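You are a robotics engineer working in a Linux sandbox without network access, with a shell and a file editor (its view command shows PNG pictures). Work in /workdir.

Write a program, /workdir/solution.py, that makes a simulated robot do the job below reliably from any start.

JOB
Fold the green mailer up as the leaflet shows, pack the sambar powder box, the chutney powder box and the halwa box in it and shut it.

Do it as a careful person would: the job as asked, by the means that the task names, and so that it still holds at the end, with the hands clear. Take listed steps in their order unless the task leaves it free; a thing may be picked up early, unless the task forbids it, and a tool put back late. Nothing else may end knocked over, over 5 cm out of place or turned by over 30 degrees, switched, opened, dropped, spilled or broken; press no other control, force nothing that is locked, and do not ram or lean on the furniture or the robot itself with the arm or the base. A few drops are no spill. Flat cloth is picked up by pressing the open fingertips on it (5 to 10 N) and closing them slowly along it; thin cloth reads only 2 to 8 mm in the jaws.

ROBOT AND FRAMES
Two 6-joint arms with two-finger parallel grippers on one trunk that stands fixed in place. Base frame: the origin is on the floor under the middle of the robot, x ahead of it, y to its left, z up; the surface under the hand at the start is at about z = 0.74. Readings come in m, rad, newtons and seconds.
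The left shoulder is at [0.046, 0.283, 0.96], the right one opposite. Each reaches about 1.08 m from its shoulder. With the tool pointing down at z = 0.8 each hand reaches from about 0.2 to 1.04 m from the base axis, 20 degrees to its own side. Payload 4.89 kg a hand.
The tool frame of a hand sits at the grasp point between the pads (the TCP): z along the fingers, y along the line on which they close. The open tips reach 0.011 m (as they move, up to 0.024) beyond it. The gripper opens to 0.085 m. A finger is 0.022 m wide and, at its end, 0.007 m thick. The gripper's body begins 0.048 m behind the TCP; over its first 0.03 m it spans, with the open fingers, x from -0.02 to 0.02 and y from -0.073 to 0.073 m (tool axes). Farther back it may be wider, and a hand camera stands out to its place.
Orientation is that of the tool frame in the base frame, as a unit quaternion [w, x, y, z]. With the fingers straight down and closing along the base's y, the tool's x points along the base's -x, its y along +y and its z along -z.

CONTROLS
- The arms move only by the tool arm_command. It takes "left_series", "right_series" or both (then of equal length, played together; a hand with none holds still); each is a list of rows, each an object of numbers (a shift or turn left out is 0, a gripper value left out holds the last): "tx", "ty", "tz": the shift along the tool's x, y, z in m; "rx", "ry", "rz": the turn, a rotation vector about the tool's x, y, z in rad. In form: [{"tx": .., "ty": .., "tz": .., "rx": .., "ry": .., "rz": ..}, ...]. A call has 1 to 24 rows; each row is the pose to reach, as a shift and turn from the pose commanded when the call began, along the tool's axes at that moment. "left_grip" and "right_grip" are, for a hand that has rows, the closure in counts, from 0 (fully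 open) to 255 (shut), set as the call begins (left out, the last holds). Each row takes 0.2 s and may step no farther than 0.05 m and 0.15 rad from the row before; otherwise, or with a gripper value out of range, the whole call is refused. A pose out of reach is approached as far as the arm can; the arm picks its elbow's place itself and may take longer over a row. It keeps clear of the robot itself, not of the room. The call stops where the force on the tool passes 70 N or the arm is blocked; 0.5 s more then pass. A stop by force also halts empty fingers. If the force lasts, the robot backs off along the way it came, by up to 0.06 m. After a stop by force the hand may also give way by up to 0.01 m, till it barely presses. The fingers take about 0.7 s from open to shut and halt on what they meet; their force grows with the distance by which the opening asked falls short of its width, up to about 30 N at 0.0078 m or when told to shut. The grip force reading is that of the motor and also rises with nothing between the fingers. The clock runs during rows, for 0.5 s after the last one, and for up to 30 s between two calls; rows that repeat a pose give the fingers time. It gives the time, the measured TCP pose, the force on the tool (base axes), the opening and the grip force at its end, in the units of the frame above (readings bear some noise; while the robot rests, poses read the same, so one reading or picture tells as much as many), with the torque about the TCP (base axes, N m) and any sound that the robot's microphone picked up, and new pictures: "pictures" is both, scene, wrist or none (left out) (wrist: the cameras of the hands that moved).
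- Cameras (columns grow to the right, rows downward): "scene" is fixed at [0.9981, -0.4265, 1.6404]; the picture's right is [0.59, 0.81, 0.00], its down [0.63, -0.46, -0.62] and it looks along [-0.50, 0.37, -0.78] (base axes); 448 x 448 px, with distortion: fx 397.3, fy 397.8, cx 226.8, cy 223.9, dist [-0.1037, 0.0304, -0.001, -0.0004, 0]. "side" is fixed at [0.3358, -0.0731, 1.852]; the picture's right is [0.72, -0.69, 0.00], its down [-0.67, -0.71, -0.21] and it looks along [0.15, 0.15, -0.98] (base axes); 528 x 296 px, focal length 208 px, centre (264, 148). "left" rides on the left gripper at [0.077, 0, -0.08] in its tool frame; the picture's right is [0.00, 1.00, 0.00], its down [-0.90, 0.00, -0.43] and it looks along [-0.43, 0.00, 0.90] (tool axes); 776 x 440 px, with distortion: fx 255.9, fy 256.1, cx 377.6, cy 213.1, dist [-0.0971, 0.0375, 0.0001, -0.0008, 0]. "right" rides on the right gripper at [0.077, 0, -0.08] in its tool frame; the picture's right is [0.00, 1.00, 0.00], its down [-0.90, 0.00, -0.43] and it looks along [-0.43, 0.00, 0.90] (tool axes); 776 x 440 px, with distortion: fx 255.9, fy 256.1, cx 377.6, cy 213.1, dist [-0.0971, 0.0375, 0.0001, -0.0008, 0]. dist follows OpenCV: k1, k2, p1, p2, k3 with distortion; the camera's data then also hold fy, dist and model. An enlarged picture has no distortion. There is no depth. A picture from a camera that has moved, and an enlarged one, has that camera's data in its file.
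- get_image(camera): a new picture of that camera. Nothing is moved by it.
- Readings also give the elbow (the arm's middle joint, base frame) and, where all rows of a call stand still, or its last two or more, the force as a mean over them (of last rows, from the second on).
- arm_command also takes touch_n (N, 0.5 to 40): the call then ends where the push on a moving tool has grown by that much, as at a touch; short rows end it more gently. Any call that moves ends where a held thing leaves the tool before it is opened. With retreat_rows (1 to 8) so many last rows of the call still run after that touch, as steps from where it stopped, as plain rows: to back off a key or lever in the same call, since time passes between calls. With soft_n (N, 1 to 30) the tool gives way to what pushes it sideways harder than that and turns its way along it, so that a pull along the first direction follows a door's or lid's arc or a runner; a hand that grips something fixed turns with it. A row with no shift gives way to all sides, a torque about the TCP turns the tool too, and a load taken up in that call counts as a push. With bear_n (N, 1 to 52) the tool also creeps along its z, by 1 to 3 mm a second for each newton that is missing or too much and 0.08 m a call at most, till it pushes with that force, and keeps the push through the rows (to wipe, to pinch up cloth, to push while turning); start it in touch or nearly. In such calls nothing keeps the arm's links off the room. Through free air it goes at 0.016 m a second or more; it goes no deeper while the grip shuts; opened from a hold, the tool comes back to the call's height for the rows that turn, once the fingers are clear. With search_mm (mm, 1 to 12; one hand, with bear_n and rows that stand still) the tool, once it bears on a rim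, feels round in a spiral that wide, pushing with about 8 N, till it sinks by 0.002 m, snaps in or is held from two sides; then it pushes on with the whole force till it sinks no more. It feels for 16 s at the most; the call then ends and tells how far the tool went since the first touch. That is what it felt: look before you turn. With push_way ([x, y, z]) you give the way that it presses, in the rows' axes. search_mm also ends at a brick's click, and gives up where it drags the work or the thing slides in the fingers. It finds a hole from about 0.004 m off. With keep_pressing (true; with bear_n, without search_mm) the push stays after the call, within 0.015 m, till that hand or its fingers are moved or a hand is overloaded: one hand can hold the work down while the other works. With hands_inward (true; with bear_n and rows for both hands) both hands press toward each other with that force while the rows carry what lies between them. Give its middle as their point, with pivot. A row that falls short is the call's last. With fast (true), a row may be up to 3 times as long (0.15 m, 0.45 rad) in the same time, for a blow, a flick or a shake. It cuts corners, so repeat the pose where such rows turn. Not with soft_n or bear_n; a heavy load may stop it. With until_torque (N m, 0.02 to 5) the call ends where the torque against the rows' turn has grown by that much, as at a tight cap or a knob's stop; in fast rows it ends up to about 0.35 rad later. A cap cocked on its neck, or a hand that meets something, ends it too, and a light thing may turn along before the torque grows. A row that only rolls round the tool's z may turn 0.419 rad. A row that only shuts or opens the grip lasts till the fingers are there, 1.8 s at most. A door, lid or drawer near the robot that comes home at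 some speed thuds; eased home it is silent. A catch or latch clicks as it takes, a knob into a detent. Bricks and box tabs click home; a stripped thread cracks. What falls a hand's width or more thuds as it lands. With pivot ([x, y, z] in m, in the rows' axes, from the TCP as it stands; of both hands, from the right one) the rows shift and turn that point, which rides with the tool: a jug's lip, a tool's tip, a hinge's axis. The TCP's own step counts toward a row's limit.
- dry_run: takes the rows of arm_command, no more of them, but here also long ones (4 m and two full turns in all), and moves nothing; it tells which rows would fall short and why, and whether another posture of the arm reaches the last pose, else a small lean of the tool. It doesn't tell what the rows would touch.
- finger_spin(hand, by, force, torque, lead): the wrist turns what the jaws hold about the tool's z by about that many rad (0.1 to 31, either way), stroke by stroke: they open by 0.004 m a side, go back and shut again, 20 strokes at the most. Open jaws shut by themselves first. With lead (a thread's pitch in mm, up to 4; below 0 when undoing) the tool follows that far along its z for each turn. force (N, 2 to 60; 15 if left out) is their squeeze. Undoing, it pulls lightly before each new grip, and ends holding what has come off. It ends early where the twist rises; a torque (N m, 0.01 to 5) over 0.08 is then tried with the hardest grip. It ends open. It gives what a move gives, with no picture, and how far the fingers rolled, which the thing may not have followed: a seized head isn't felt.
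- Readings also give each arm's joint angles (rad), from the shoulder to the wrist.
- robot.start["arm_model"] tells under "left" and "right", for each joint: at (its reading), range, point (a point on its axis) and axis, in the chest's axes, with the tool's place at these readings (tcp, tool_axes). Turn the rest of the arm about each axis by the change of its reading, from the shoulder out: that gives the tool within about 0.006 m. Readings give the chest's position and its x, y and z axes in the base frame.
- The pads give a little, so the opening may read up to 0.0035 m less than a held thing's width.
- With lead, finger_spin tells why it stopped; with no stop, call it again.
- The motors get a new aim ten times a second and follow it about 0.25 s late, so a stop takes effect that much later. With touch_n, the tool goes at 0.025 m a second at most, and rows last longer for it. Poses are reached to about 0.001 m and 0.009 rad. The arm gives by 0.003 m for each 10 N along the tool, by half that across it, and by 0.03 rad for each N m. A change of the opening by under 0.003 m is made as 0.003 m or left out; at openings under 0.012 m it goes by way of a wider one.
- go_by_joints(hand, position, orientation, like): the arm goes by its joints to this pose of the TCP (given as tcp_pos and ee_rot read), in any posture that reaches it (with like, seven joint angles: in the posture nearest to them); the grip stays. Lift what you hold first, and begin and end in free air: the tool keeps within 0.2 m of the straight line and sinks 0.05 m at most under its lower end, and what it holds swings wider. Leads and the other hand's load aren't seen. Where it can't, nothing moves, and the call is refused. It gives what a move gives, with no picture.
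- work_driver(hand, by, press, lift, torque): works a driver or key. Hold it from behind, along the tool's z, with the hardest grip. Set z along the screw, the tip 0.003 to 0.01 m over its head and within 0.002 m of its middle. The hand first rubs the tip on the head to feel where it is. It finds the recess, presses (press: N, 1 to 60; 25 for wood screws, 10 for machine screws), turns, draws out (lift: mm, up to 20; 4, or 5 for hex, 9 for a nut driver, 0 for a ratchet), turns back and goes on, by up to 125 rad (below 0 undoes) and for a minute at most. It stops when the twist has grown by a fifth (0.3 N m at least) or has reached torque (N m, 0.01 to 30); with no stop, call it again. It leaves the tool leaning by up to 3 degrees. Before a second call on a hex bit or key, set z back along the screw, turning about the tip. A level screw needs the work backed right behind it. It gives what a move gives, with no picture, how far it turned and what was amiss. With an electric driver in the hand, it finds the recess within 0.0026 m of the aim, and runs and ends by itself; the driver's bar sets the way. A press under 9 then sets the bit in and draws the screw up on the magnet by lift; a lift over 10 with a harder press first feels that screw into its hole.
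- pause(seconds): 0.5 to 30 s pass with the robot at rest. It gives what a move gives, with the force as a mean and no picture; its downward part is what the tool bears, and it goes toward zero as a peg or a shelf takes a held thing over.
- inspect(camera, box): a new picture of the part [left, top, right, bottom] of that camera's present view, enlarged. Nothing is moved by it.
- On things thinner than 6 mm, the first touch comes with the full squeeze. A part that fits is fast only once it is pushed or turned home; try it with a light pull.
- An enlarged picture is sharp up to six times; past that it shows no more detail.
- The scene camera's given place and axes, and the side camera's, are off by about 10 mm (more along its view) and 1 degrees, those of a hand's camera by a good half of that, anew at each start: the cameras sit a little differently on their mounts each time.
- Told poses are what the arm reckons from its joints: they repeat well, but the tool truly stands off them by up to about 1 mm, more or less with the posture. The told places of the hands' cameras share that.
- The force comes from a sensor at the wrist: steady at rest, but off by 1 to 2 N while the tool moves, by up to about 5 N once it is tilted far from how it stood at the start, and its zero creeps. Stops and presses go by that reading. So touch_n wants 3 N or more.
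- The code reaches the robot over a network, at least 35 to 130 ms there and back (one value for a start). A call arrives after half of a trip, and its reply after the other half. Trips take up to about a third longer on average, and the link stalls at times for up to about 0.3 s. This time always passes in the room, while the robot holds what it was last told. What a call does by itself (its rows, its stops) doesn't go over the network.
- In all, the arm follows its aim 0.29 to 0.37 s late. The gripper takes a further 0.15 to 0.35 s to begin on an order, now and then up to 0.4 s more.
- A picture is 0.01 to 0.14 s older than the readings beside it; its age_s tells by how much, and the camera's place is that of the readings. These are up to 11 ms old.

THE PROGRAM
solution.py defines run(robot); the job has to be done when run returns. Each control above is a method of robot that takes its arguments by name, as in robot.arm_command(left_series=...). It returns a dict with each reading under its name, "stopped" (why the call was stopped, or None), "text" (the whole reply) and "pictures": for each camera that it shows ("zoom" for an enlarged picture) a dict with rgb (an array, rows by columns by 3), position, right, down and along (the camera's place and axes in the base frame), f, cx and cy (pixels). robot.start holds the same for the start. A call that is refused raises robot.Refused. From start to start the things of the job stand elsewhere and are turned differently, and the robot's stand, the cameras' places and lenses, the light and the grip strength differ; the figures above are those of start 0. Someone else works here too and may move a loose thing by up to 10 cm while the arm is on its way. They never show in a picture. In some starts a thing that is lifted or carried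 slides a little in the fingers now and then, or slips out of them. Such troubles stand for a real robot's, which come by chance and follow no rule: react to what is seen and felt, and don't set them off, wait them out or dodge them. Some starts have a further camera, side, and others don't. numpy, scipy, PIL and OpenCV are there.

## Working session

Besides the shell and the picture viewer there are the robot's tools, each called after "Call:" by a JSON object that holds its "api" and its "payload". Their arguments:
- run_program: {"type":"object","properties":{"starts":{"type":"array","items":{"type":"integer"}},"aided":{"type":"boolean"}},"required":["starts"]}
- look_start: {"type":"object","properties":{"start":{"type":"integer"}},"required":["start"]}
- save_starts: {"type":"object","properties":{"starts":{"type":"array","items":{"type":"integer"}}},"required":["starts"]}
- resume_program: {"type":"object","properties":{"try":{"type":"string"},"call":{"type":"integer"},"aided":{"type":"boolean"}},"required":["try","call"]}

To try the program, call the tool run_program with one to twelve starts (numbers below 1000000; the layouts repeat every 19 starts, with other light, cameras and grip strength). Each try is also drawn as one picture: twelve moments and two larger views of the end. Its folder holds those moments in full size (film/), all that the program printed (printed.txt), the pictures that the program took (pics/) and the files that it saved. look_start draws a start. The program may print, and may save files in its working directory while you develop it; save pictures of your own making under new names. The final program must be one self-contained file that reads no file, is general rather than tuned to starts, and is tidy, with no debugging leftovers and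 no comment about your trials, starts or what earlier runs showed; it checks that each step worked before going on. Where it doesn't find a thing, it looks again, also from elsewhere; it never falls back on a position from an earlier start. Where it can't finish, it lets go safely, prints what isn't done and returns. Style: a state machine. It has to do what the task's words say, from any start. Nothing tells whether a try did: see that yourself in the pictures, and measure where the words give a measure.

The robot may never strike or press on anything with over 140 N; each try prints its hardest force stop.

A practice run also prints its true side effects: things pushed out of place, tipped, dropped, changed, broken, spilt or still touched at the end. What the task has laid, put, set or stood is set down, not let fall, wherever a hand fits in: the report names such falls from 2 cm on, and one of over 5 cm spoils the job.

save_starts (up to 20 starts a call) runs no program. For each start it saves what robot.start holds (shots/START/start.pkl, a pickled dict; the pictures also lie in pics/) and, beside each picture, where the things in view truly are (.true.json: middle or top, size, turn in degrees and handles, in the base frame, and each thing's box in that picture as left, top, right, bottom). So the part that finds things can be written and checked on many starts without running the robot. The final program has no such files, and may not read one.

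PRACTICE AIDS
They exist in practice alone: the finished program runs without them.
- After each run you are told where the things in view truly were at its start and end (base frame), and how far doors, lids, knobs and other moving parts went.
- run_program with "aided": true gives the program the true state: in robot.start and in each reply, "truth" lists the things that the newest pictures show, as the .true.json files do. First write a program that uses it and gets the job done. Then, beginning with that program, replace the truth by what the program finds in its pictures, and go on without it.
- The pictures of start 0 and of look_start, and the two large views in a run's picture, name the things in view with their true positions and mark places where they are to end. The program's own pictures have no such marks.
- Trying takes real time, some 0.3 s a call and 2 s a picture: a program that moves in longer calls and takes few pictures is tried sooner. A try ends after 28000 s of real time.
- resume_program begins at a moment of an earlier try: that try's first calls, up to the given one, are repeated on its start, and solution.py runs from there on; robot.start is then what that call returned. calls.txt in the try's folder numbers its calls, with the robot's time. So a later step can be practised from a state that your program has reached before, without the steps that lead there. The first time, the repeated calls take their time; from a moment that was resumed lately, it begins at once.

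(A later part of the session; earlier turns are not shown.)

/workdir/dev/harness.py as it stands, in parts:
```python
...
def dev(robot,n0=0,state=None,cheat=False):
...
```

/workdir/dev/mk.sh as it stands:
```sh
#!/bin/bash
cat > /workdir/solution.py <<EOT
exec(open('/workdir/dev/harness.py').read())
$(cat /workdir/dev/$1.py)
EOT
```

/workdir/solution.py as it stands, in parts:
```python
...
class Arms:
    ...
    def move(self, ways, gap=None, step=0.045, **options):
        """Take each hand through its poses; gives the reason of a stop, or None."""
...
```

Call:
{"api": "run_program", "payload": {"starts": [101,102,103,104,105,106,107,108]}}

```text
start 101: the program ran to its end; ended at 832 s after 461 calls; force stops 0; side effects: none; picture: runs/054_start101/film.png
truly, at the start (base frame, m): green mailer middle [0.487, 0.069, 0.741], turned -173.0 degrees; sambar powder box middle [0.415, 0.256, 0.75], turned 151.0 degrees; green mailer inside top [0.488, 0.065, 0.743], turned -173.0 degrees; chutney powder box middle [0.417, 0.399, 0.75], turned -63.0 degrees; halwa box middle [0.337, -0.437, 0.75], turned 161.0 degrees; green mailer tuck flap middle [0.518, -0.199, 0.741], turned to -0.0 degrees (shut 90.0, open 0.0); green mailer lid middle [0.508, -0.112, 0.741], turned to -0.0 degrees (shut 90.0, open 0.0); green mailer left front ear middle [0.608, 0.174, 0.741], turned to -0.0 degrees (shut 90.0, open 0.0); green mailer left lid wing middle [0.628, -0.1, 0.741], turned to 0.0 degrees (shut 90.0, open 0.0); green mailer back wall middle [0.498, -0.023, 0.741], turned to -0.0 degrees (shut 90.0, open 0.0); green mailer right lid wing middle [0.388, -0.127, 0.741], turned to 0.0 degrees (shut 90.0, open 0.0); green mailer left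 back ear middle [0.629, -0.006, 0.741], turned to 0.0 degrees (shut 90.0, open 0.0); green mailer front wall middle [0.477, 0.16, 0.741], turned to 0.0 degrees (shut 90.0, open 0.0); leaflet middle [0.83, -0.116, 0.873], turned -91.0 degrees; green mailer right back ear middle [0.366, -0.036, 0.741], turned to 0.0 degrees (shut 90.0, open 0.0); green mailer left outer wall middle [0.626, 0.085, 0.741], turned to -0.0 degrees (shut 90.0, open 0.0)
truly, at the end (base frame, m): green mailer middle [0.464, 0.0, 0.741], turned -90.0 degrees; sambar powder box middle [0.47, 0.057, 0.753], turned 173.0 degrees; green mailer inside top [0.468, 0.0, 0.743], turned -90.0 degrees; halwa box middle [0.464, 0.0, 0.753], turned -180.0 degrees; green mailer right wall top middle [0.464, -0.105, 0.804], turned to 93.1 degrees (shut 90.0, open 0.0); green mailer left wall top middle [0.464, 0.106, 0.804], turned to 93.3 degrees (shut 90.0, open 0.0); green mailer right front ear middle [0.43, -0.105, 0.772], turned to 89.5 degrees (shut 90.0, open 0.0); green mailer left front ear middle [0.43, 0.106, 0.772], turned to 89.5 degrees (shut 90.0, open 0.0); green mailer right lid wing middle [0.465, -0.096, 0.779], turned to 92.4 degrees (shut 90.0, open 0.0); green mailer left lid wing middle [0.465, 0.095, 0.779], turned to 95.8 degrees (shut 90.0, open 0.0); green mailer right outer wall middle [0.464, -0.108, 0.773], turned to 89.6 degrees (shut 90.0, open 0.0); green mailer left outer wall middle [0.464, 0.109, 0.773], turned to 89.6 degrees (shut 90.0, open 0.0); green mailer right inner wall middle [0.464, -0.101, 0.773], turned to 86.3 degrees (shut 90.0, open 0.0); green mailer left inner wall middle [0.464, 0.102, 0.773], turned to 86.0 degrees (shut 90.0, open 0.0); green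 mailer lid middle [0.465, 0.0, 0.802], turned to 91.5 degrees (shut 90.0, open 0.0); green mailer right back ear middle [0.497, -0.105, 0.771], turned to 89.5 degrees (shut 90.0, open 0.0)
truly, parts that move: green mailer tuck flap turns from 90 (shut) to 0 (open) degrees: -0 at the start, -0 to 110.4 on the way, 88.1 at the end; green mailer lid turns from 90 (shut) to 0 (open) degrees: -0 at the start, -0 to 91.5 on the way, 91.5 at the end; green mailer left front ear turns from 90 (shut) to 0 (open) degrees: -0 at the start, -22.8 to 150.8 on the way, 89.5 at the end; green mailer left lid wing turns from 90 (shut) to 0 (open) degrees: 0 at the start, 0 to 163 on the way, 95.8 at the end; green mailer back wall turns from 90 (shut) to 0 (open) degrees: -0 at the start, -0.1 to 148.1 on the way, 90.8 at the end; green mailer right lid wing turns from 90 (shut) to 0 (open) degrees: 0 at the start, -0.1 to 157.5 on the way, 92.4 at the end; green mailer left back ear turns from 90 (shut) to 0 (open) degrees: 0 at the start, -27.8 to 153.8 on the way, 89.5 at the end; green mailer front wall turns from 90 (shut) to 0 (open) degrees: 0 at the start, 0 to 144.7 on the way, 89.4 at the end
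While turning the blank to face the robot: a move was stopped (stopped in row 20 (right hand): the force on the tool changed by as much as was asked; the commanded pose now lies on the row's line, as far along as the tool got)
While turning the blank to face the robot: a move was stopped (stopped in row 12 (right hand): the force on the tool changed by as much as was asked; the commanded pose now lies on the row's line, as far along as the tool got)
While turning the blank to face the robot: a move was stopped (stopped in row 15 (right hand): the force on the tool changed by as much as was asked; the commanded pose now lies on the row's line, as far along as the tool got)
While turning the blank to face the robot: a move was stopped (stopped in row 12 (right hand): the force on the tool changed by as much as was asked; the commanded pose now lies on the row's line, as far along as the tool got)
While turning the blank to face the robot: a move was stopped (stopped in row 8 (right hand): the force on the tool changed by as much as was asked; the commanded pose now lies on the row's line, as far along as the tool got)
The mailer is folded, packed and shut.

start 102: the program ran to its end; ended at 879 s after 488 calls; force stops 0; side effects: none; picture: runs/054_start102/film.png
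truly, at the start (base frame, m): green mailer middle [0.57, 0.054, 0.741], turned -108.0 degrees; sambar powder box middle [0.447, 0.299, 0.75], turned -63.0 degrees; green mailer inside top [0.573, 0.052, 0.743], turned -108.0 degrees; chutney powder box middle [0.634, 0.394, 0.75], turned 40.0 degrees; halwa box middle [0.412, -0.334, 0.75], turned 24.0 degrees; green mailer right wall top middle [0.515, -0.112, 0.741], turned to 0.0 degrees (shut 90.0, open 0.0); green mailer right inner wall middle [0.504, -0.145, 0.741], turned to 0.0 degrees (shut 90.0, open 0.0); green mailer right outer wall middle [0.526, -0.079, 0.741], turned to 0.0 degrees (shut 90.0, open 0.0); green mailer right back ear middle [0.614, -0.1, 0.741], turned to 0.0 degrees (shut 90.0, open 0.0); green mailer right front ear middle [0.442, -0.043, 0.741], turned to -0.0 degrees (shut 90.0, open 0.0); green mailer right lid wing middle [0.706, -0.118, 0.741], turned to 0.0 degrees (shut 90.0, open 0.0); green mailer back wall middle [0.657, 0.025, 0.741], turned to -0.0 degrees (shut 90.0, open 0.0); green mailer front wall middle [0.482, 0.082, 0.741], turned to 0.0 degrees (shut 90.0, open 0.0); green mailer left inner wall middle [0.635, 0.252, 0.741], turned to 0.0 degrees (shut 90.0, open 0.0); green mailer lid middle [0.743, -0.004, 0.741], turned to -0.0 degrees (shut 90.0, open 0.0); green mailer left wall top middle [0.624, 0.22, 0.741], turned to 0.0 degrees (shut 90.0, open 0.0)
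truly, at the end (base frame, m): green mailer middle [0.463, -0.001, 0.741], turned -90.0 degrees; sambar powder box middle [0.469, 0.056, 0.753], turned -7.0 degrees; green mailer inside top [0.467, -0.001, 0.743], turned -90.0 degrees; chutney powder box middle [0.468, -0.057, 0.753], turned 4.0 degrees; halwa box middle [0.475, -0.002, 0.753], turned -3.0 degrees; green mailer left wall top middle [0.463, 0.104, 0.804], turned to 93.2 degrees (shut 90.0, open 0.0); green mailer right wall top middle [0.463, -0.106, 0.804], turned to 93.0 degrees (shut 90.0, open 0.0); green mailer left front ear middle [0.429, 0.104, 0.772], turned to 89.5 degrees (shut 90.0, open 0.0); green mailer right front ear middle [0.429, -0.106, 0.772], turned to 89.5 degrees (shut 90.0, open 0.0); green mailer left lid wing middle [0.464, 0.093, 0.779], turned to 97.0 degrees (shut 90.0, open 0.0); green mailer right lid wing middle [0.463, -0.096, 0.779], turned to 95.2 degrees (shut 90.0, open 0.0); green mailer left outer wall middle [0.463, 0.108, 0.773], turned to 89.6 degrees (shut 90.0, open 0.0); green mailer right outer wall middle [0.463, -0.109, 0.773], turned to 89.6 degrees (shut 90.0, open 0.0); green mailer lid middle [0.463, -0.001, 0.802], turned to 91.2 degrees (shut 90.0, open 0.0); green mailer left inner wall middle [0.463, 0.101, 0.773], turned to 86.1 degrees (shut 90.0, open 0.0); green mailer right inner wall middle [0.463, -0.102, 0.773], turned to 86.3 degrees (shut 90.0, open 0.0)
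truly, parts that move: green mailer right wall top turns from 90 (shut) to 0 (open) degrees: 0 at the start, -0.1 to 94.7 on the way, 93 at the end; green mailer right inner wall turns from 90 (shut) to 0 (open) degrees: 0 at the start, 0 to 110.7 on the way, 86.3 at the end; green mailer right outer wall turns from 90 (shut) to 0 (open) degrees: 0 at the start, 0 to 90.3 on the way, 89.6 at the end; green mailer right back ear turns from 90 (shut) to 0 (open) degrees: 0 at the start, -11.4 to 150.2 on the way, 89.5 at the end; green mailer right front ear turns from 90 (shut) to 0 (open) degrees: -0 at the start, -21.3 to 149.6 on the way, 89.5 at the end; green mailer right lid wing turns from 90 (shut) to 0 (open) degrees: 0 at the start, 0 to 162 on the way, 95.2 at the end; green mailer back wall turns from 90 (shut) to 0 (open) degrees: -0 at the start, -0.1 to 147.9 on the way, 91 at the end; green mailer front wall turns from 90 (shut) to 0 (open) degrees: 0 at the start, 0 to 144.1 on the way, 89.3 at the end
While rolling the side walls: the right wall's tabs did not click home
The mailer is folded, packed and shut.

start 103: the program ran to its end; ended at 809 s after 419 calls; force stops 0; side effects: none; picture: runs/054_start103/film.png
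truly, at the start (base frame, m): green mailer middle [0.615, 0.05, 0.741], turned -132.0 degrees; sambar powder box middle [0.493, 0.304, 0.75], turned -60.0 degrees; green mailer inside top [0.618, 0.047, 0.743], turned -132.0 degrees; chutney powder box middle [0.643, 0.317, 0.75], turned -70.0 degrees; halwa box middle [0.654, -0.411, 0.75], turned 40.0 degrees; green mailer right back ear middle [0.595, -0.109, 0.741], turned to 0.0 degrees (shut 90.0, open 0.0); green mailer right wall top middle [0.499, -0.08, 0.741], turned to 0.0 degrees (shut 90.0, open 0.0); green mailer right inner wall middle [0.476, -0.106, 0.741], turned to 0.0 degrees (shut 90.0, open 0.0); green mailer right outer wall middle [0.522, -0.054, 0.741], turned to -0.0 degrees (shut 90.0, open 0.0); green mailer right lid wing middle [0.672, -0.162, 0.741], turned to 0.0 degrees (shut 90.0, open 0.0); green mailer right front ear middle [0.46, 0.012, 0.741], turned to -0.0 degrees (shut 90.0, open 0.0); green mailer back wall middle [0.684, -0.011, 0.741], turned to -0.0 degrees (shut 90.0, open 0.0); green mailer lid middle [0.751, -0.072, 0.741], turned to -0.0 degrees (shut 90.0, open 0.0); green mailer left front ear middle [0.635, 0.209, 0.741], turned to -0.0 degrees (shut 90.0, open 0.0); green mailer front wall middle [0.547, 0.111, 0.741], turned to 0.0 degrees (shut 90.0, open 0.0); green mailer tuck flap middle [0.816, -0.129, 0.741], turned to -0.0 degrees (shut 90.0, open 0.0)
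truly, at the end (base frame, m): green mailer middle [0.459, 0.0, 0.741], turned -90.0 degrees; sambar powder box middle [0.467, 0.058, 0.753], turned -5.0 degrees; green mailer inside top [0.463, 0.0, 0.743], turned -90.0 degrees; halwa box middle [0.461, 0.001, 0.753], turned -1.0 degrees; green mailer right wall top middle [0.459, -0.105, 0.804], turned to 92.8 degrees (shut 90.0, open 0.0); green mailer left wall top middle [0.46, 0.105, 0.804], turned to 93.3 degrees (shut 90.0, open 0.0); green mailer right front ear middle [0.425, -0.105, 0.772], turned to 89.5 degrees (shut 90.0, open 0.0); green mailer right lid wing middle [0.46, -0.095, 0.779], turned to 94.0 degrees (shut 90.0, open 0.0); green mailer left lid wing middle [0.461, 0.095, 0.779], turned to 95.4 degrees (shut 90.0, open 0.0); green mailer right outer wall middle [0.459, -0.108, 0.773], turned to 89.6 degrees (shut 90.0, open 0.0); green mailer left outer wall middle [0.46, 0.109, 0.773], turned to 89.6 degrees (shut 90.0, open 0.0); green mailer right inner wall middle [0.459, -0.101, 0.773], turned to 86.6 degrees (shut 90.0, open 0.0); green mailer lid middle [0.46, 0.0, 0.802], turned to 91.5 degrees (shut 90.0, open 0.0); green mailer left inner wall middle [0.46, 0.102, 0.773], turned to 86.1 degrees (shut 90.0, open 0.0); green mailer right back ear middle [0.492, -0.105, 0.771], turned to 89.5 degrees (shut 90.0, open 0.0); green mailer left back ear middle [0.493, 0.105, 0.771], turned to 89.5 degrees (shut 90.0, open 0.0)
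truly, parts that move: green mailer right back ear turns from 90 (shut) to 0 (open) degrees: 0 at the start, -11.6 to 147.5 on the way, 89.5 at the end; green mailer right wall top turns from 90 (shut) to 0 (open) degrees: 0 at the start, -0.2 to 94.6 on the way, 92.8 at the end; green mailer right inner wall turns from 90 (shut) to 0 (open) degrees: 0 at the start, 0 to 110.1 on the way, 86.6 at the end; green mailer right outer wall turns from 90 (shut) to 0 (open) degrees: -0 at the start, -0 to 90.3 on the way, 89.6 at the end; green mailer right lid wing turns from 90 (shut) to 0 (open) degrees: 0 at the start, 0 to 159.6 on the way, 94 at the end; green mailer right front ear turns from 90 (shut) to 0 (open) degrees: -0 at the start, -24.5 to 149.7 on the way, 89.5 at the end; green mailer back wall turns from 90 (shut) to 0 (open) degrees: -0 at the start, -0.1 to 148 on the way, 90.8 at the end; green mailer lid turns from 90 (shut) to 0 (open) degrees: -0 at the start, -0 to 91.5 on the way, 91.5 at the end
While turning the blank to face the robot: a move was stopped (stopped in row 13 (right hand): the force on the tool changed by as much as was asked; the commanded pose now lies on the row's line, as far along as the tool got)
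While turning the blank to face the robot: a move was stopped (stopped in row 5 (right hand): the force on the tool changed by as much as was asked; the commanded pose now lies on the row's line, as far along as the tool got)
The mailer is folded, packed and shut.

start 104: the program ran to its end; ended at 719 s after 396 calls; force stops 0; side effects: none; picture: runs/054_start104/film.png
truly, at the start (base frame, m): green mailer middle [0.572, 0.027, 0.741], turned -99.0 degrees; sambar powder box middle [0.634, 0.425, 0.75], turned 13.0 degrees; green mailer inside top [0.576, 0.027, 0.743], turned -99.0 degrees; chutney powder box middle [0.406, 0.319, 0.75], turned -33.0 degrees; halwa box middle [0.499, -0.309, 0.75], turned -58.0 degrees; green mailer right back ear middle [0.641, -0.117, 0.741], turned to 0.0 degrees (shut 90.0, open 0.0); green mailer right outer wall middle [0.55, -0.111, 0.741], turned to -0.0 degrees (shut 90.0, open 0.0); green mailer right wall top middle [0.545, -0.145, 0.741], turned to 0.0 degrees (shut 90.0, open 0.0); green mailer right lid wing middle [0.734, -0.121, 0.741], turned to 0.0 degrees (shut 90.0, open 0.0); green mailer right inner wall middle [0.539, -0.179, 0.741], turned to 0.0 degrees (shut 90.0, open 0.0); green mailer back wall middle [0.663, 0.013, 0.741], turned to -0.0 degrees (shut 90.0, open 0.0); green mailer lid middle [0.752, -0.002, 0.741], turned to -0.0 degrees (shut 90.0, open 0.0); green mailer right front ear middle [0.462, -0.089, 0.741], turned to -0.0 degrees (shut 90.0, open 0.0); green mailer left front ear middle [0.503, 0.172, 0.741], turned to -0.0 degrees (shut 90.0, open 0.0); green mailer left inner wall middle [0.605, 0.234, 0.741], turned to 0.0 degrees (shut 90.0, open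 0.0); green mailer left wall top middle [0.6, 0.2, 0.741], turned to 0.0 degrees (shut 90.0, open 0.0)
truly, at the end (base frame, m): green mailer middle [0.464, 0.0, 0.741], turned -91.0 degrees; sambar powder box middle [0.468, 0.059, 0.753], turned -5.0 degrees; chutney powder box middle [0.468, -0.058, 0.753], turned 5.0 degrees; green mailer right wall top middle [0.463, -0.105, 0.804], turned to 93.1 degrees (shut 90.0, open 0.0); green mailer left wall top middle [0.465, 0.105, 0.804], turned to 94.1 degrees (shut 90.0, open 0.0); green mailer left front ear middle [0.431, 0.105, 0.772], turned to 89.5 degrees (shut 90.0, open 0.0); green mailer left lid wing middle [0.466, 0.095, 0.779], turned to 95.9 degrees (shut 90.0, open 0.0); green mailer right lid wing middle [0.463, -0.096, 0.779], turned to 92.9 degrees (shut 90.0, open 0.0); green mailer left outer wall middle [0.465, 0.108, 0.773], turned to 89.6 degrees (shut 90.0, open 0.0); green mailer right outer wall middle [0.463, -0.109, 0.773], turned to 89.6 degrees (shut 90.0, open 0.0); green mailer lid middle [0.464, 0.0, 0.802], turned to 91.3 degrees (shut 90.0, open 0.0); green mailer left inner wall middle [0.465, 0.101, 0.773], turned to 85.3 degrees (shut 90.0, open 0.0); green mailer right inner wall middle [0.463, -0.101, 0.773], turned to 86.3 degrees (shut 90.0, open 0.0); green mailer left back ear middle [0.498, 0.105, 0.771], turned to 89.5 degrees (shut 90.0, open 0.0); green mailer front wall middle [0.403, 0.001, 0.773], turned to 89.4 degrees (shut 90.0, open 0.0); green mailer tuck flap middle [0.406, 0.001, 0.772], turned to 88.3 degrees (shut 90.0, open 0.0)
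truly, parts that move: green mailer right back ear turns from 90 (shut) to 0 (open) degrees: 0 at the start, -12.6 to 150 on the way, 89.5 at the end; green mailer right outer wall turns from 90 (shut) to 0 (open) degrees: -0 at the start, -0 to 90.3 on the way, 89.6 at the end; green mailer right wall top turns from 90 (shut) to 0 (open) degrees: 0 at the start, -0.2 to 94.8 on the way, 93.1 at the end; green mailer right lid wing turns from 90 (shut) to 0 (open) degrees: 0 at the start, 0 to 158.2 on the way, 92.9 at the end; green mailer right inner wall turns from 90 (shut) to 0 (open) degrees: 0 at the start, 0 to 103.6 on the way, 86.3 at the end; green mailer back wall turns from 90 (shut) to 0 (open) degrees: -0 at the start, -0.1 to 148.7 on the way, 90.9 at the end; green mailer lid turns from 90 (shut) to 0 (open) degrees: -0 at the start, -0 to 91.3 on the way, 91.3 at the end; green mailer right front ear turns from 90 (shut) to 0 (open) degrees: -0 at the start, -25.6 to 153.4 on the way, 89.5 at the end
The mailer is folded, packed and shut.

start 105: the program ran to its end; ended at 687 s after 376 calls; force stops 0; side effects: none; picture: runs/054_start105/film.png
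truly, at the start (base frame, m): green mailer middle [0.492, 0.144, 0.741], turned -88.0 degrees; sambar powder box middle [0.459, 0.501, 0.75], turned -159.0 degrees; green mailer inside top [0.496, 0.145, 0.743], turned -88.0 degrees; chutney powder box middle [0.816, 0.436, 0.75], turned -60.0 degrees; halwa box middle [0.51, -0.128, 0.75], turned -172.0 degrees; green mailer left inner wall middle [0.484, 0.353, 0.741], turned to 0.0 degrees (shut 90.0, open 0.0); green mailer right back ear middle [0.588, 0.016, 0.741], turned to 0.0 degrees (shut 90.0, open 0.0); green mailer right outer wall middle [0.497, 0.005, 0.741], turned to -0.0 degrees (shut 90.0, open 0.0); green mailer right wall top middle [0.499, -0.03, 0.741], turned to 0.0 degrees (shut 90.0, open 0.0); green mailer right inner wall middle [0.5, -0.065, 0.741], turned to 0.0 degrees (shut 90.0, open 0.0); green mailer left wall top middle [0.485, 0.319, 0.741], turned to 0.0 degrees (shut 90.0, open 0.0); green mailer right lid wing middle [0.68, 0.031, 0.741], turned to 0.0 degrees (shut 90.0, open 0.0); green mailer left outer wall middle [0.486, 0.284, 0.741], turned to -0.0 degrees (shut 90.0, open 0.0); green mailer back wall middle [0.584, 0.148, 0.741], turned to -0.0 degrees (shut 90.0, open 0.0); green mailer right front ear middle [0.406, 0.009, 0.741], turned to -0.0 degrees (shut 90.0, open 0.0); green mailer left front ear middle [0.396, 0.273, 0.741], turned to -0.0 degrees (shut 90.0, open 0.0)
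truly, at the end (base frame, m): green mailer middle [0.462, -0.001, 0.741], turned -90.0 degrees; sambar powder box middle [0.465, 0.056, 0.753], turned 179.0 degrees; green mailer inside top [0.466, -0.001, 0.743], turned -90.0 degrees; chutney powder box middle [0.466, -0.056, 0.753], turned 6.0 degrees; halwa box middle [0.463, 0.0, 0.753], turned 180.0 degrees; green mailer right wall top middle [0.461, -0.106, 0.805], turned to 90.2 degrees (shut 90.0, open 0.0); green mailer left wall top middle [0.462, 0.105, 0.804], turned to 93.8 degrees (shut 90.0, open 0.0); green mailer right front ear middle [0.428, -0.106, 0.772], turned to 89.5 degrees (shut 90.0, open 0.0); green mailer left front ear middle [0.428, 0.105, 0.772], turned to 89.5 degrees (shut 90.0, open 0.0); green mailer right lid wing middle [0.462, -0.096, 0.779], turned to 93.8 degrees (shut 90.0, open 0.0); green mailer left lid wing middle [0.462, 0.094, 0.779], turned to 95.1 degrees (shut 90.0, open 0.0); green mailer right outer wall middle [0.461, -0.109, 0.773], turned to 89.6 degrees (shut 90.0, open 0.0); green mailer left outer wall middle [0.462, 0.108, 0.773], turned to 89.6 degrees (shut 90.0, open 0.0); green mailer right inner wall middle [0.461, -0.102, 0.773], turned to 89.1 degrees (shut 90.0, open 0.0); green mailer left inner wall middle [0.462, 0.101, 0.773], turned to 85.5 degrees (shut 90.0, open 0.0); green mailer lid middle [0.462, -0.001, 0.802], turned to 91.2 degrees (shut 90.0, open 0.0)
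truly, parts that move: green mailer left inner wall turns from 90 (shut) to 0 (open) degrees: 0 at the start, 0 to 109.5 on the way, 85.5 at the end; green mailer right back ear turns from 90 (shut) to 0 (open) degrees: 0 at the start, -12.6 to 148.3 on the way, 89.5 at the end; green mailer right outer wall turns from 90 (shut) to 0 (open) degrees: -0 at the start, -0 to 90.4 on the way, 89.6 at the end; green mailer right wall top turns from 90 (shut) to 0 (open) degrees: 0 at the start, -0.1 to 92.4 on the way, 90.2 at the end; green mailer right inner wall turns from 90 (shut) to 0 (open) degrees: 0 at the start, 0 to 111.5 on the way, 89.1 at the end; green mailer left wall top turns from 90 (shut) to 0 (open) degrees: 0 at the start, -0.2 to 99.5 on the way, 93.8 at the end; green mailer right lid wing turns from 90 (shut) to 0 (open) degrees: 0 at the start, 0 to 160 on the way, 93.8 at the end; green mailer left outer wall turns from 90 (shut) to 0 (open) degrees: -0 at the start, -0.1 to 90.3 on the way, 89.6 at the end
The mailer is folded, packed and shut.

start 106: the program ran to its end; ended at 748 s after 405 calls; force stops 0; side effects: none; picture: runs/054_start106/film.png
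truly, at the start (base frame, m): green mailer middle [0.469, -0.035, 0.741], turned -119.0 degrees; sambar powder box middle [0.523, 0.263, 0.75], turned -150.0 degrees; green mailer inside top [0.473, -0.037, 0.743], turned -119.0 degrees; chutney powder box middle [0.542, 0.384, 0.75], turned -135.0 degrees; halwa box middle [0.469, -0.32, 0.75], turned 118.0 degrees; green mailer right lid wing middle [0.57, -0.23, 0.741], turned to 0.0 degrees (shut 90.0, open 0.0); green mailer lid middle [0.628, -0.125, 0.741], turned to -0.0 degrees (shut 90.0, open 0.0); green mailer tuck flap middle [0.704, -0.167, 0.741], turned to -0.0 degrees (shut 90.0, open 0.0); green mailer back wall middle [0.549, -0.08, 0.741], turned to -0.0 degrees (shut 90.0, open 0.0); green mailer right back ear middle [0.484, -0.195, 0.741], turned to 0.0 degrees (shut 90.0, open 0.0); green mailer left lid wing middle [0.688, -0.02, 0.741], turned to 0.0 degrees (shut 90.0, open 0.0); green mailer right outer wall middle [0.401, -0.157, 0.741], turned to -0.0 degrees (shut 90.0, open 0.0); green mailer left back ear middle [0.613, 0.035, 0.741], turned to 0.0 degrees (shut 90.0, open 0.0); green mailer right wall top middle [0.384, -0.188, 0.741], turned to 0.0 degrees (shut 90.0, open 0.0); green mailer right inner wall middle [0.367, -0.218, 0.741], turned to 0.0 degrees (shut 90.0, open 0.0); green mailer left inner wall middle [0.571, 0.147, 0.741], turned to 0.0 degrees (shut 90.0, open 0.0)
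truly, at the end (base frame, m): green mailer middle [0.459, 0.002, 0.741], turned -89.0 degrees; sambar powder box middle [0.466, 0.059, 0.753], turned 174.0 degrees; green mailer inside top [0.463, 0.002, 0.743], turned -89.0 degrees; chutney powder box middle [0.466, -0.054, 0.753], turned -174.0 degrees; halwa box middle [0.462, 0.002, 0.753], turned -2.0 degrees; green mailer left wall top middle [0.457, 0.107, 0.804], turned to 93.5 degrees (shut 90.0, open 0.0); green mailer right wall top middle [0.46, -0.103, 0.804], turned to 93.2 degrees (shut 90.0, open 0.0); green mailer left front ear middle [0.424, 0.107, 0.772], turned to 89.5 degrees (shut 90.0, open 0.0); green mailer left lid wing middle [0.458, 0.097, 0.779], turned to 94.6 degrees (shut 90.0, open 0.0); green mailer right front ear middle [0.426, -0.103, 0.772], turned to 89.5 degrees (shut 90.0, open 0.0); green mailer right lid wing middle [0.461, -0.093, 0.779], turned to 93.9 degrees (shut 90.0, open 0.0); green mailer left outer wall middle [0.457, 0.111, 0.773], turned to 89.6 degrees (shut 90.0, open 0.0); green mailer left inner wall middle [0.457, 0.104, 0.773], turned to 85.8 degrees (shut 90.0, open 0.0); green mailer right outer wall middle [0.46, -0.106, 0.773], turned to 89.6 degrees (shut 90.0, open 0.0); green mailer lid middle [0.459, 0.002, 0.802], turned to 91.2 degrees (shut 90.0, open 0.0); green mailer right inner wall middle [0.46, -0.099, 0.773], turned to 86.1 degrees (shut 90.0, open 0.0)
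truly, parts that move: green mailer right lid wing turns from 90 (shut) to 0 (open) degrees: 0 at the start, 0 to 160.1 on the way, 93.9 at the end; green mailer lid turns from 90 (shut) to 0 (open) degrees: -0 at the start, -0 to 91.2 on the way, 91.2 at the end; green mailer tuck flap turns from 90 (shut) to 0 (open) degrees: -0 at the start, -0 to 109.6 on the way, 88.4 at the end; green mailer back wall turns from 90 (shut) to 0 (open) degrees: -0 at the start, -0.1 to 148.3 on the way, 91 at the end; green mailer right back ear turns from 90 (shut) to 0 (open) degrees: 0 at the start, -12 to 147.8 on the way, 89.5 at the end; green mailer left lid wing turns from 90 (shut) to 0 (open) degrees: 0 at the start, 0 to 160.6 on the way, 94.6 at the end; green mailer right outer wall turns from 90 (shut) to 0 (open) degrees: -0 at the start, -0 to 90.2 on the way, 89.6 at the end; green mailer left back ear turns from 90 (shut) to 0 (open) degrees: 0 at the start, -28.4 to 153.4 on the way, 89.5 at the end
The mailer is folded, packed and shut.

start 107: the program ran to its end; ended at 801 s after 417 calls; force stops 0; side effects: none; picture: runs/054_start107/film.png
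truly, at the start (base frame, m): green mailer middle [0.638, 0.081, 0.741], turned 64.0 degrees; sambar powder box middle [0.443, 0.381, 0.75], turned -127.0 degrees; green mailer inside top [0.635, 0.082, 0.743], turned 64.0 degrees; chutney powder box middle [0.589, 0.394, 0.75], turned -47.0 degrees; halwa box middle [0.593, -0.393, 0.75], turned -55.0 degrees; green mailer left front ear middle [0.663, -0.078, 0.741], turned to -0.0 degrees (shut 90.0, open 0.0); green mailer left inner wall middle [0.547, -0.108, 0.741], turned to 0.0 degrees (shut 90.0, open 0.0); green mailer left wall top middle [0.562, -0.077, 0.741], turned to 0.0 degrees (shut 90.0, open 0.0); green mailer right inner wall middle [0.729, 0.269, 0.741], turned to 0.0 degrees (shut 90.0, open 0.0); green mailer left outer wall middle [0.577, -0.045, 0.741], turned to -0.0 degrees (shut 90.0, open 0.0); green mailer right back ear middle [0.614, 0.239, 0.741], turned to 0.0 degrees (shut 90.0, open 0.0); green mailer right lid wing middle [0.525, 0.269, 0.741], turned to 0.0 degrees (shut 90.0, open 0.0); green mailer right wall top middle [0.714, 0.238, 0.741], turned to 0.0 degrees (shut 90.0, open 0.0); green mailer right outer wall middle [0.699, 0.207, 0.741], turned to -0.0 degrees (shut 90.0, open 0.0); green mailer front wall middle [0.721, 0.041, 0.741], turned to 0.0 degrees (shut 90.0, open 0.0); green mailer left back ear middle [0.499, 0.001, 0.741], turned to 0.0 degrees (shut 90.0, open 0.0)
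truly, at the end (base frame, m): green mailer middle [0.459, 0.001, 0.741], turned -91.0 degrees; sambar powder box middle [0.464, 0.058, 0.753], turned 173.0 degrees; green mailer inside top [0.463, 0.001, 0.743], turned -91.0 degrees; chutney powder box middle [0.465, -0.055, 0.753], turned 5.0 degrees; halwa box middle [0.458, 0.001, 0.753], turned -1.0 degrees; green mailer right wall top middle [0.458, -0.105, 0.804], turned to 92.7 degrees (shut 90.0, open 0.0); green mailer left wall top middle [0.461, 0.106, 0.804], turned to 93.3 degrees (shut 90.0, open 0.0); green mailer left front ear middle [0.427, 0.106, 0.772], turned to 89.5 degrees (shut 90.0, open 0.0); green mailer right front ear middle [0.424, -0.104, 0.772], turned to 89.5 degrees (shut 90.0, open 0.0); green mailer right lid wing middle [0.459, -0.095, 0.779], turned to 93.8 degrees (shut 90.0, open 0.0); green mailer left lid wing middle [0.461, 0.095, 0.779], turned to 96.5 degrees (shut 90.0, open 0.0); green mailer right outer wall middle [0.458, -0.108, 0.773], turned to 89.6 degrees (shut 90.0, open 0.0); green mailer left outer wall middle [0.461, 0.109, 0.773], turned to 89.6 degrees (shut 90.0, open 0.0); green mailer right inner wall middle [0.458, -0.101, 0.773], turned to 86.7 degrees (shut 90.0, open 0.0); green mailer left inner wall middle [0.46, 0.102, 0.773], turned to 86.1 degrees (shut 90.0, open 0.0); green mailer lid middle [0.46, 0.001, 0.802], turned to 91.4 degrees (shut 90.0, open 0.0)
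truly, parts that move: green mailer left front ear turns from 90 (shut) to 0 (open) degrees: -0 at the start, -25.5 to 152.6 on the way, 89.5 at the end; green mailer left inner wall turns from 90 (shut) to 0 (open) degrees: 0 at the start, 0 to 109.2 on the way, 86.1 at the end; green mailer left wall top turns from 90 (shut) to 0 (open) degrees: 0 at the start, -0.2 to 99.5 on the way, 93.3 at the end; green mailer right inner wall turns from 90 (shut) to 0 (open) degrees: 0 at the start, 0 to 111.2 on the way, 86.7 at the end; green mailer left outer wall turns from 90 (shut) to 0 (open) degrees: -0 at the start, -0.1 to 90.3 on the way, 89.6 at the end; green mailer right back ear turns from 90 (shut) to 0 (open) degrees: 0 at the start, -11.5 to 149.8 on the way, 89.5 at the end; green mailer right lid wing turns from 90 (shut) to 0 (open) degrees: 0 at the start, 0 to 159.6 on the way, 93.8 at the end; green mailer right wall top turns from 90 (shut) to 0 (open) degrees: 0 at the start, -0.2 to 94.6 on the way, 92.7 at the end
While turning the blank to face the robot: a move was stopped (stopped in row 22 (left hand): the force on the tool changed by as much as was asked; the commanded pose now lies on the row's line, as far along as the tool got)
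While turning the blank to face the robot: a move was stopped (stopped in row 24 (left hand): the force on the tool changed by as much as was asked; the commanded pose now lies on the row's line, as far along as the tool got)
The mailer is folded, packed and shut.

start 108: the program ran to its end; ended at 738 s after 393 calls; force stops 0; side effects: none; picture: runs/054_start108/film.png
truly, at the start (base frame, m): green mailer middle [0.546, -0.017, 0.741], turned 33.0 degrees; sambar powder box middle [0.59, 0.386, 0.75], turned -8.0 degrees; green mailer inside top [0.544, -0.013, 0.743], turned 33.0 degrees; chutney powder box middle [0.553, 0.526, 0.75], turned 19.0 degrees; halwa box middle [0.576, -0.349, 0.75], turned -179.0 degrees; green mailer front wall middle [0.596, -0.094, 0.741], turned to 0.0 degrees (shut 90.0, open 0.0); green mailer right front ear middle [0.706, -0.022, 0.741], turned to -0.0 degrees (shut 90.0, open 0.0); green mailer right outer wall middle [0.664, 0.059, 0.741], turned to -0.0 degrees (shut 90.0, open 0.0); green mailer right wall top middle [0.693, 0.077, 0.741], turned to 0.0 degrees (shut 90.0, open 0.0); green mailer left front ear middle [0.484, -0.164, 0.741], turned to -0.0 degrees (shut 90.0, open 0.0); green mailer right inner wall middle [0.722, 0.096, 0.741], turned to 0.0 degrees (shut 90.0, open 0.0); green mailer left outer wall middle [0.428, -0.092, 0.741], turned to -0.0 degrees (shut 90.0, open 0.0); green mailer back wall middle [0.496, 0.061, 0.741], turned to -0.0 degrees (shut 90.0, open 0.0); green mailer right back ear middle [0.608, 0.131, 0.741], turned to 0.0 degrees (shut 90.0, open 0.0); leaflet middle [0.979, 0.019, 0.873], turned -95.0 degrees; green mailer left wall top middle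 [0.399, -0.111, 0.741], turned to -0.0 degrees (shut 90.0, open 0.0)
truly, at the end (base frame, m): green mailer middle [0.457, 0.0, 0.741], turned -90.0 degrees; sambar powder box middle [0.459, 0.058, 0.753], turned 0.0 degrees; green mailer inside top [0.461, 0.0, 0.743], turned -90.0 degrees; chutney powder box middle [0.461, -0.056, 0.753], turned 4.0 degrees; halwa box middle [0.458, -0.001, 0.753], turned 180.0 degrees; green mailer left wall top middle [0.456, 0.105, 0.804], turned to 93.2 degrees (shut 90.0, open 0.0); green mailer right wall top middle [0.457, -0.105, 0.804], turned to 92.9 degrees (shut 90.0, open 0.0); green mailer left front ear middle [0.422, 0.105, 0.772], turned to 89.5 degrees (shut 90.0, open 0.0); green mailer left lid wing middle [0.457, 0.094, 0.779], turned to 96.9 degrees (shut 90.0, open 0.0); green mailer right front ear middle [0.423, -0.105, 0.772], turned to 89.5 degrees (shut 90.0, open 0.0); green mailer right lid wing middle [0.458, -0.096, 0.779], turned to 93.9 degrees (shut 90.0, open 0.0); green mailer left outer wall middle [0.456, 0.108, 0.773], turned to 89.6 degrees (shut 90.0, open 0.0); green mailer left inner wall middle [0.456, 0.101, 0.773], turned to 86.2 degrees (shut 90.0, open 0.0); green mailer right outer wall middle [0.457, -0.109, 0.773], turned to 89.6 degrees (shut 90.0, open 0.0); green mailer lid middle [0.458, 0.0, 0.802], turned to 91.5 degrees (shut 90.0, open 0.0); green mailer right inner wall middle [0.457, -0.102, 0.773], turned to 86.4 degrees (shut 90.0, open 0.0)
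truly, parts that move: green mailer front wall turns from 90 (shut) to 0 (open) degrees: 0 at the start, 0 to 146.3 on the way, 89.3 at the end; green mailer right front ear turns from 90 (shut) to 0 (open) degrees: -0 at the start, -27.4 to 152.2 on the way, 89.5 at the end; green mailer right outer wall turns from 90 (shut) to 0 (open) degrees: -0 at the start, -0 to 90.4 on the way, 89.6 at the end; green mailer right wall top turns from 90 (shut) to 0 (open) degrees: 0 at the start, -0.2 to 94.8 on the way, 92.9 at the end; green mailer left front ear turns from 90 (shut) to 0 (open) degrees: -0 at the start, -27.4 to 150.9 on the way, 89.5 at the end; green mailer right inner wall turns from 90 (shut) to 0 (open) degrees: 0 at the start, 0 to 103.9 on the way, 86.4 at the end; green mailer left outer wall turns from 90 (shut) to 0 (open) degrees: -0 at the start, -0.2 to 90.3 on the way, 89.6 at the end; green mailer back wall turns from 90 (shut) to 0 (open) degrees: -0 at the start, -0.1 to 148.2 on the way, 90.6 at the end
The mailer is folded, packed and shut.
```

```bash
cd /workdir && for d in runs/054*; do echo "# $d"; cut -c1-200 $d/printed.txt | head -12; done
```

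```text
# runs/054_start101
While turning the blank to face the robot: a move was stopped (stopped in row 20 (right hand): the force on the tool changed by as much as was asked; the commanded pose now lies on the row's line, as 
While turning the blank to face the robot: a move was stopped (stopped in row 12 (right hand): the force on the tool changed by as much as was asked; the commanded pose now lies on the row's line, as 
While turning the blank to face the robot: a move was stopped (stopped in row 15 (right hand): the force on the tool changed by as much as was asked; the commanded pose now lies on the row's line, as 
While turning the blank to face the robot: a move was stopped (stopped in row 12 (right hand): the force on the tool changed by as much as was asked; the commanded pose now lies on the row's line, as 
While turning the blank to face the robot: a move was stopped (stopped in row 8 (right hand): the force on the tool changed by as much as was asked; the commanded pose now lies on the row's line, as f
The mailer is folded, packed and shut.
# runs/054_start102
While rolling the side walls: the right wall's tabs did not click home
The mailer is folded, packed and shut.
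# runs/054_start103
While turning the blank to face the robot: a move was stopped (stopped in row 13 (right hand): the force on the tool changed by as much as was asked; the commanded pose now lies on the row's line, as 
While turning the blank to face the robot: a move was stopped (stopped in row 5 (right hand): the force on the tool changed by as much as was asked; the commanded pose now lies on the row's line, as f
The mailer is folded, packed and shut.
# runs/054_start104
The mailer is folded, packed and shut.
# runs/054_start105
The mailer is folded, packed and shut.
# runs/054_start106
The mailer is folded, packed and shut.
# runs/054_start107
While turning the blank to face the robot: a move was stopped (stopped in row 22 (left hand): the force on the tool changed by as much as was asked; the commanded pose now lies on the row's line, as f
While turning the blank to face the robot: a move was stopped (stopped in row 24 (left hand): the force on the tool changed by as much as was asked; the commanded pose now lies on the row's line, as f
The mailer is folded, packed and shut.
# runs/054_start108
The mailer is folded, packed and shut.
```

View /workdir/runs/054_start104/film.png

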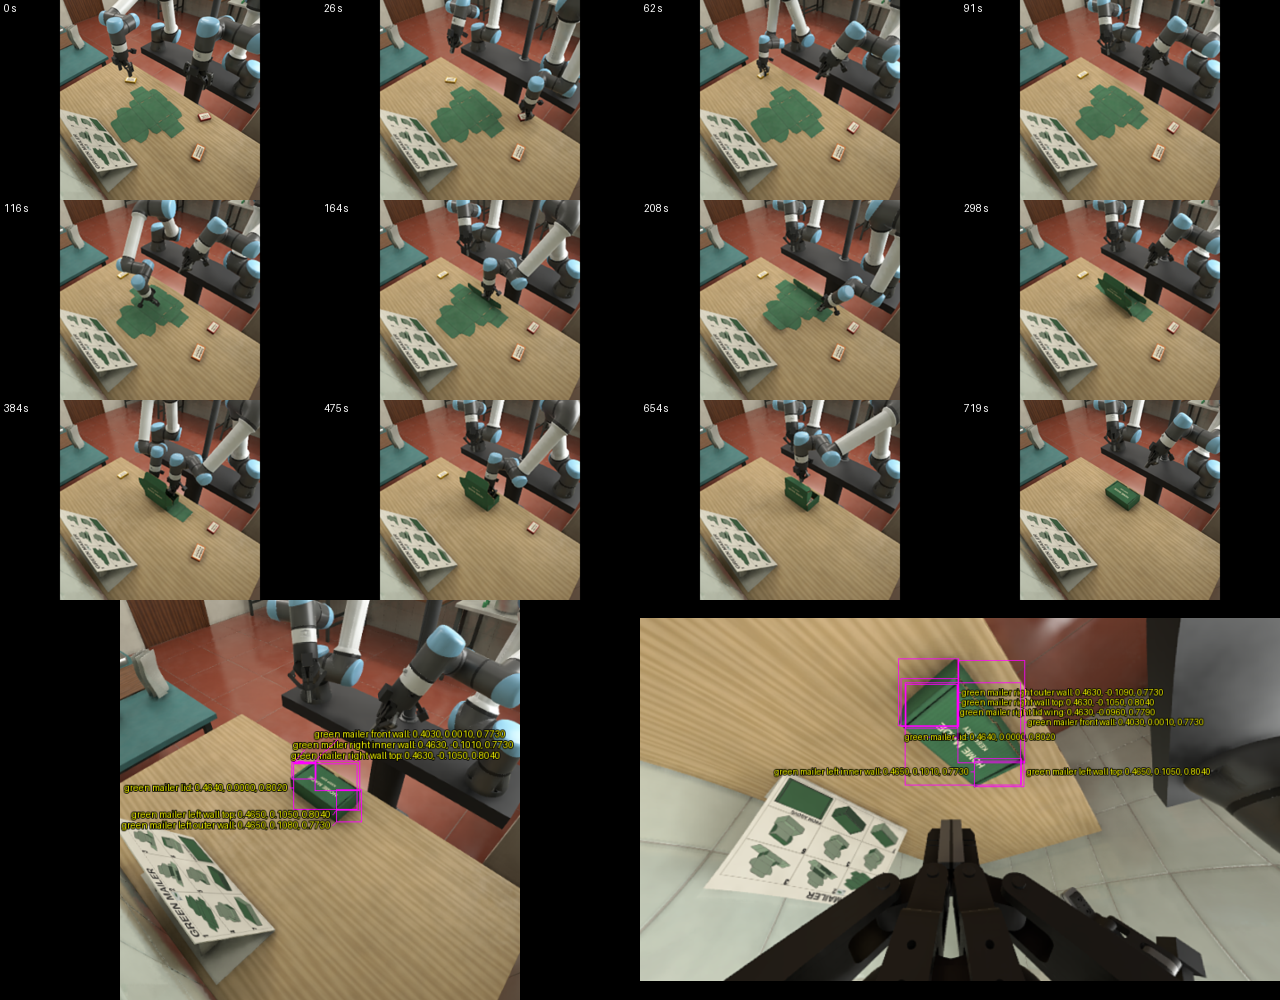

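```bash
cd /workdir && cp solution.py dev/good_054.py && cat > dev/t3.py <<'EOF'
@guarded
def run(robot):
    R,j=dev(robot)
    m=R.T['green mailer']
    if abs(m['yaw']+108)<2: j.stop=('pack',)
    else:
        j.stop=('front',); move=j.arms.move
        def mv(ways,gap=None,step=0.045,**o):
            if o.get('touch_n')==35: o={'bear_n':10.0}
            return move(ways,gap,step,**o)
        j.arms.move=mv
    j.run()
EOF
bash dev/mk.sh t3
```

```text
(no output)
```

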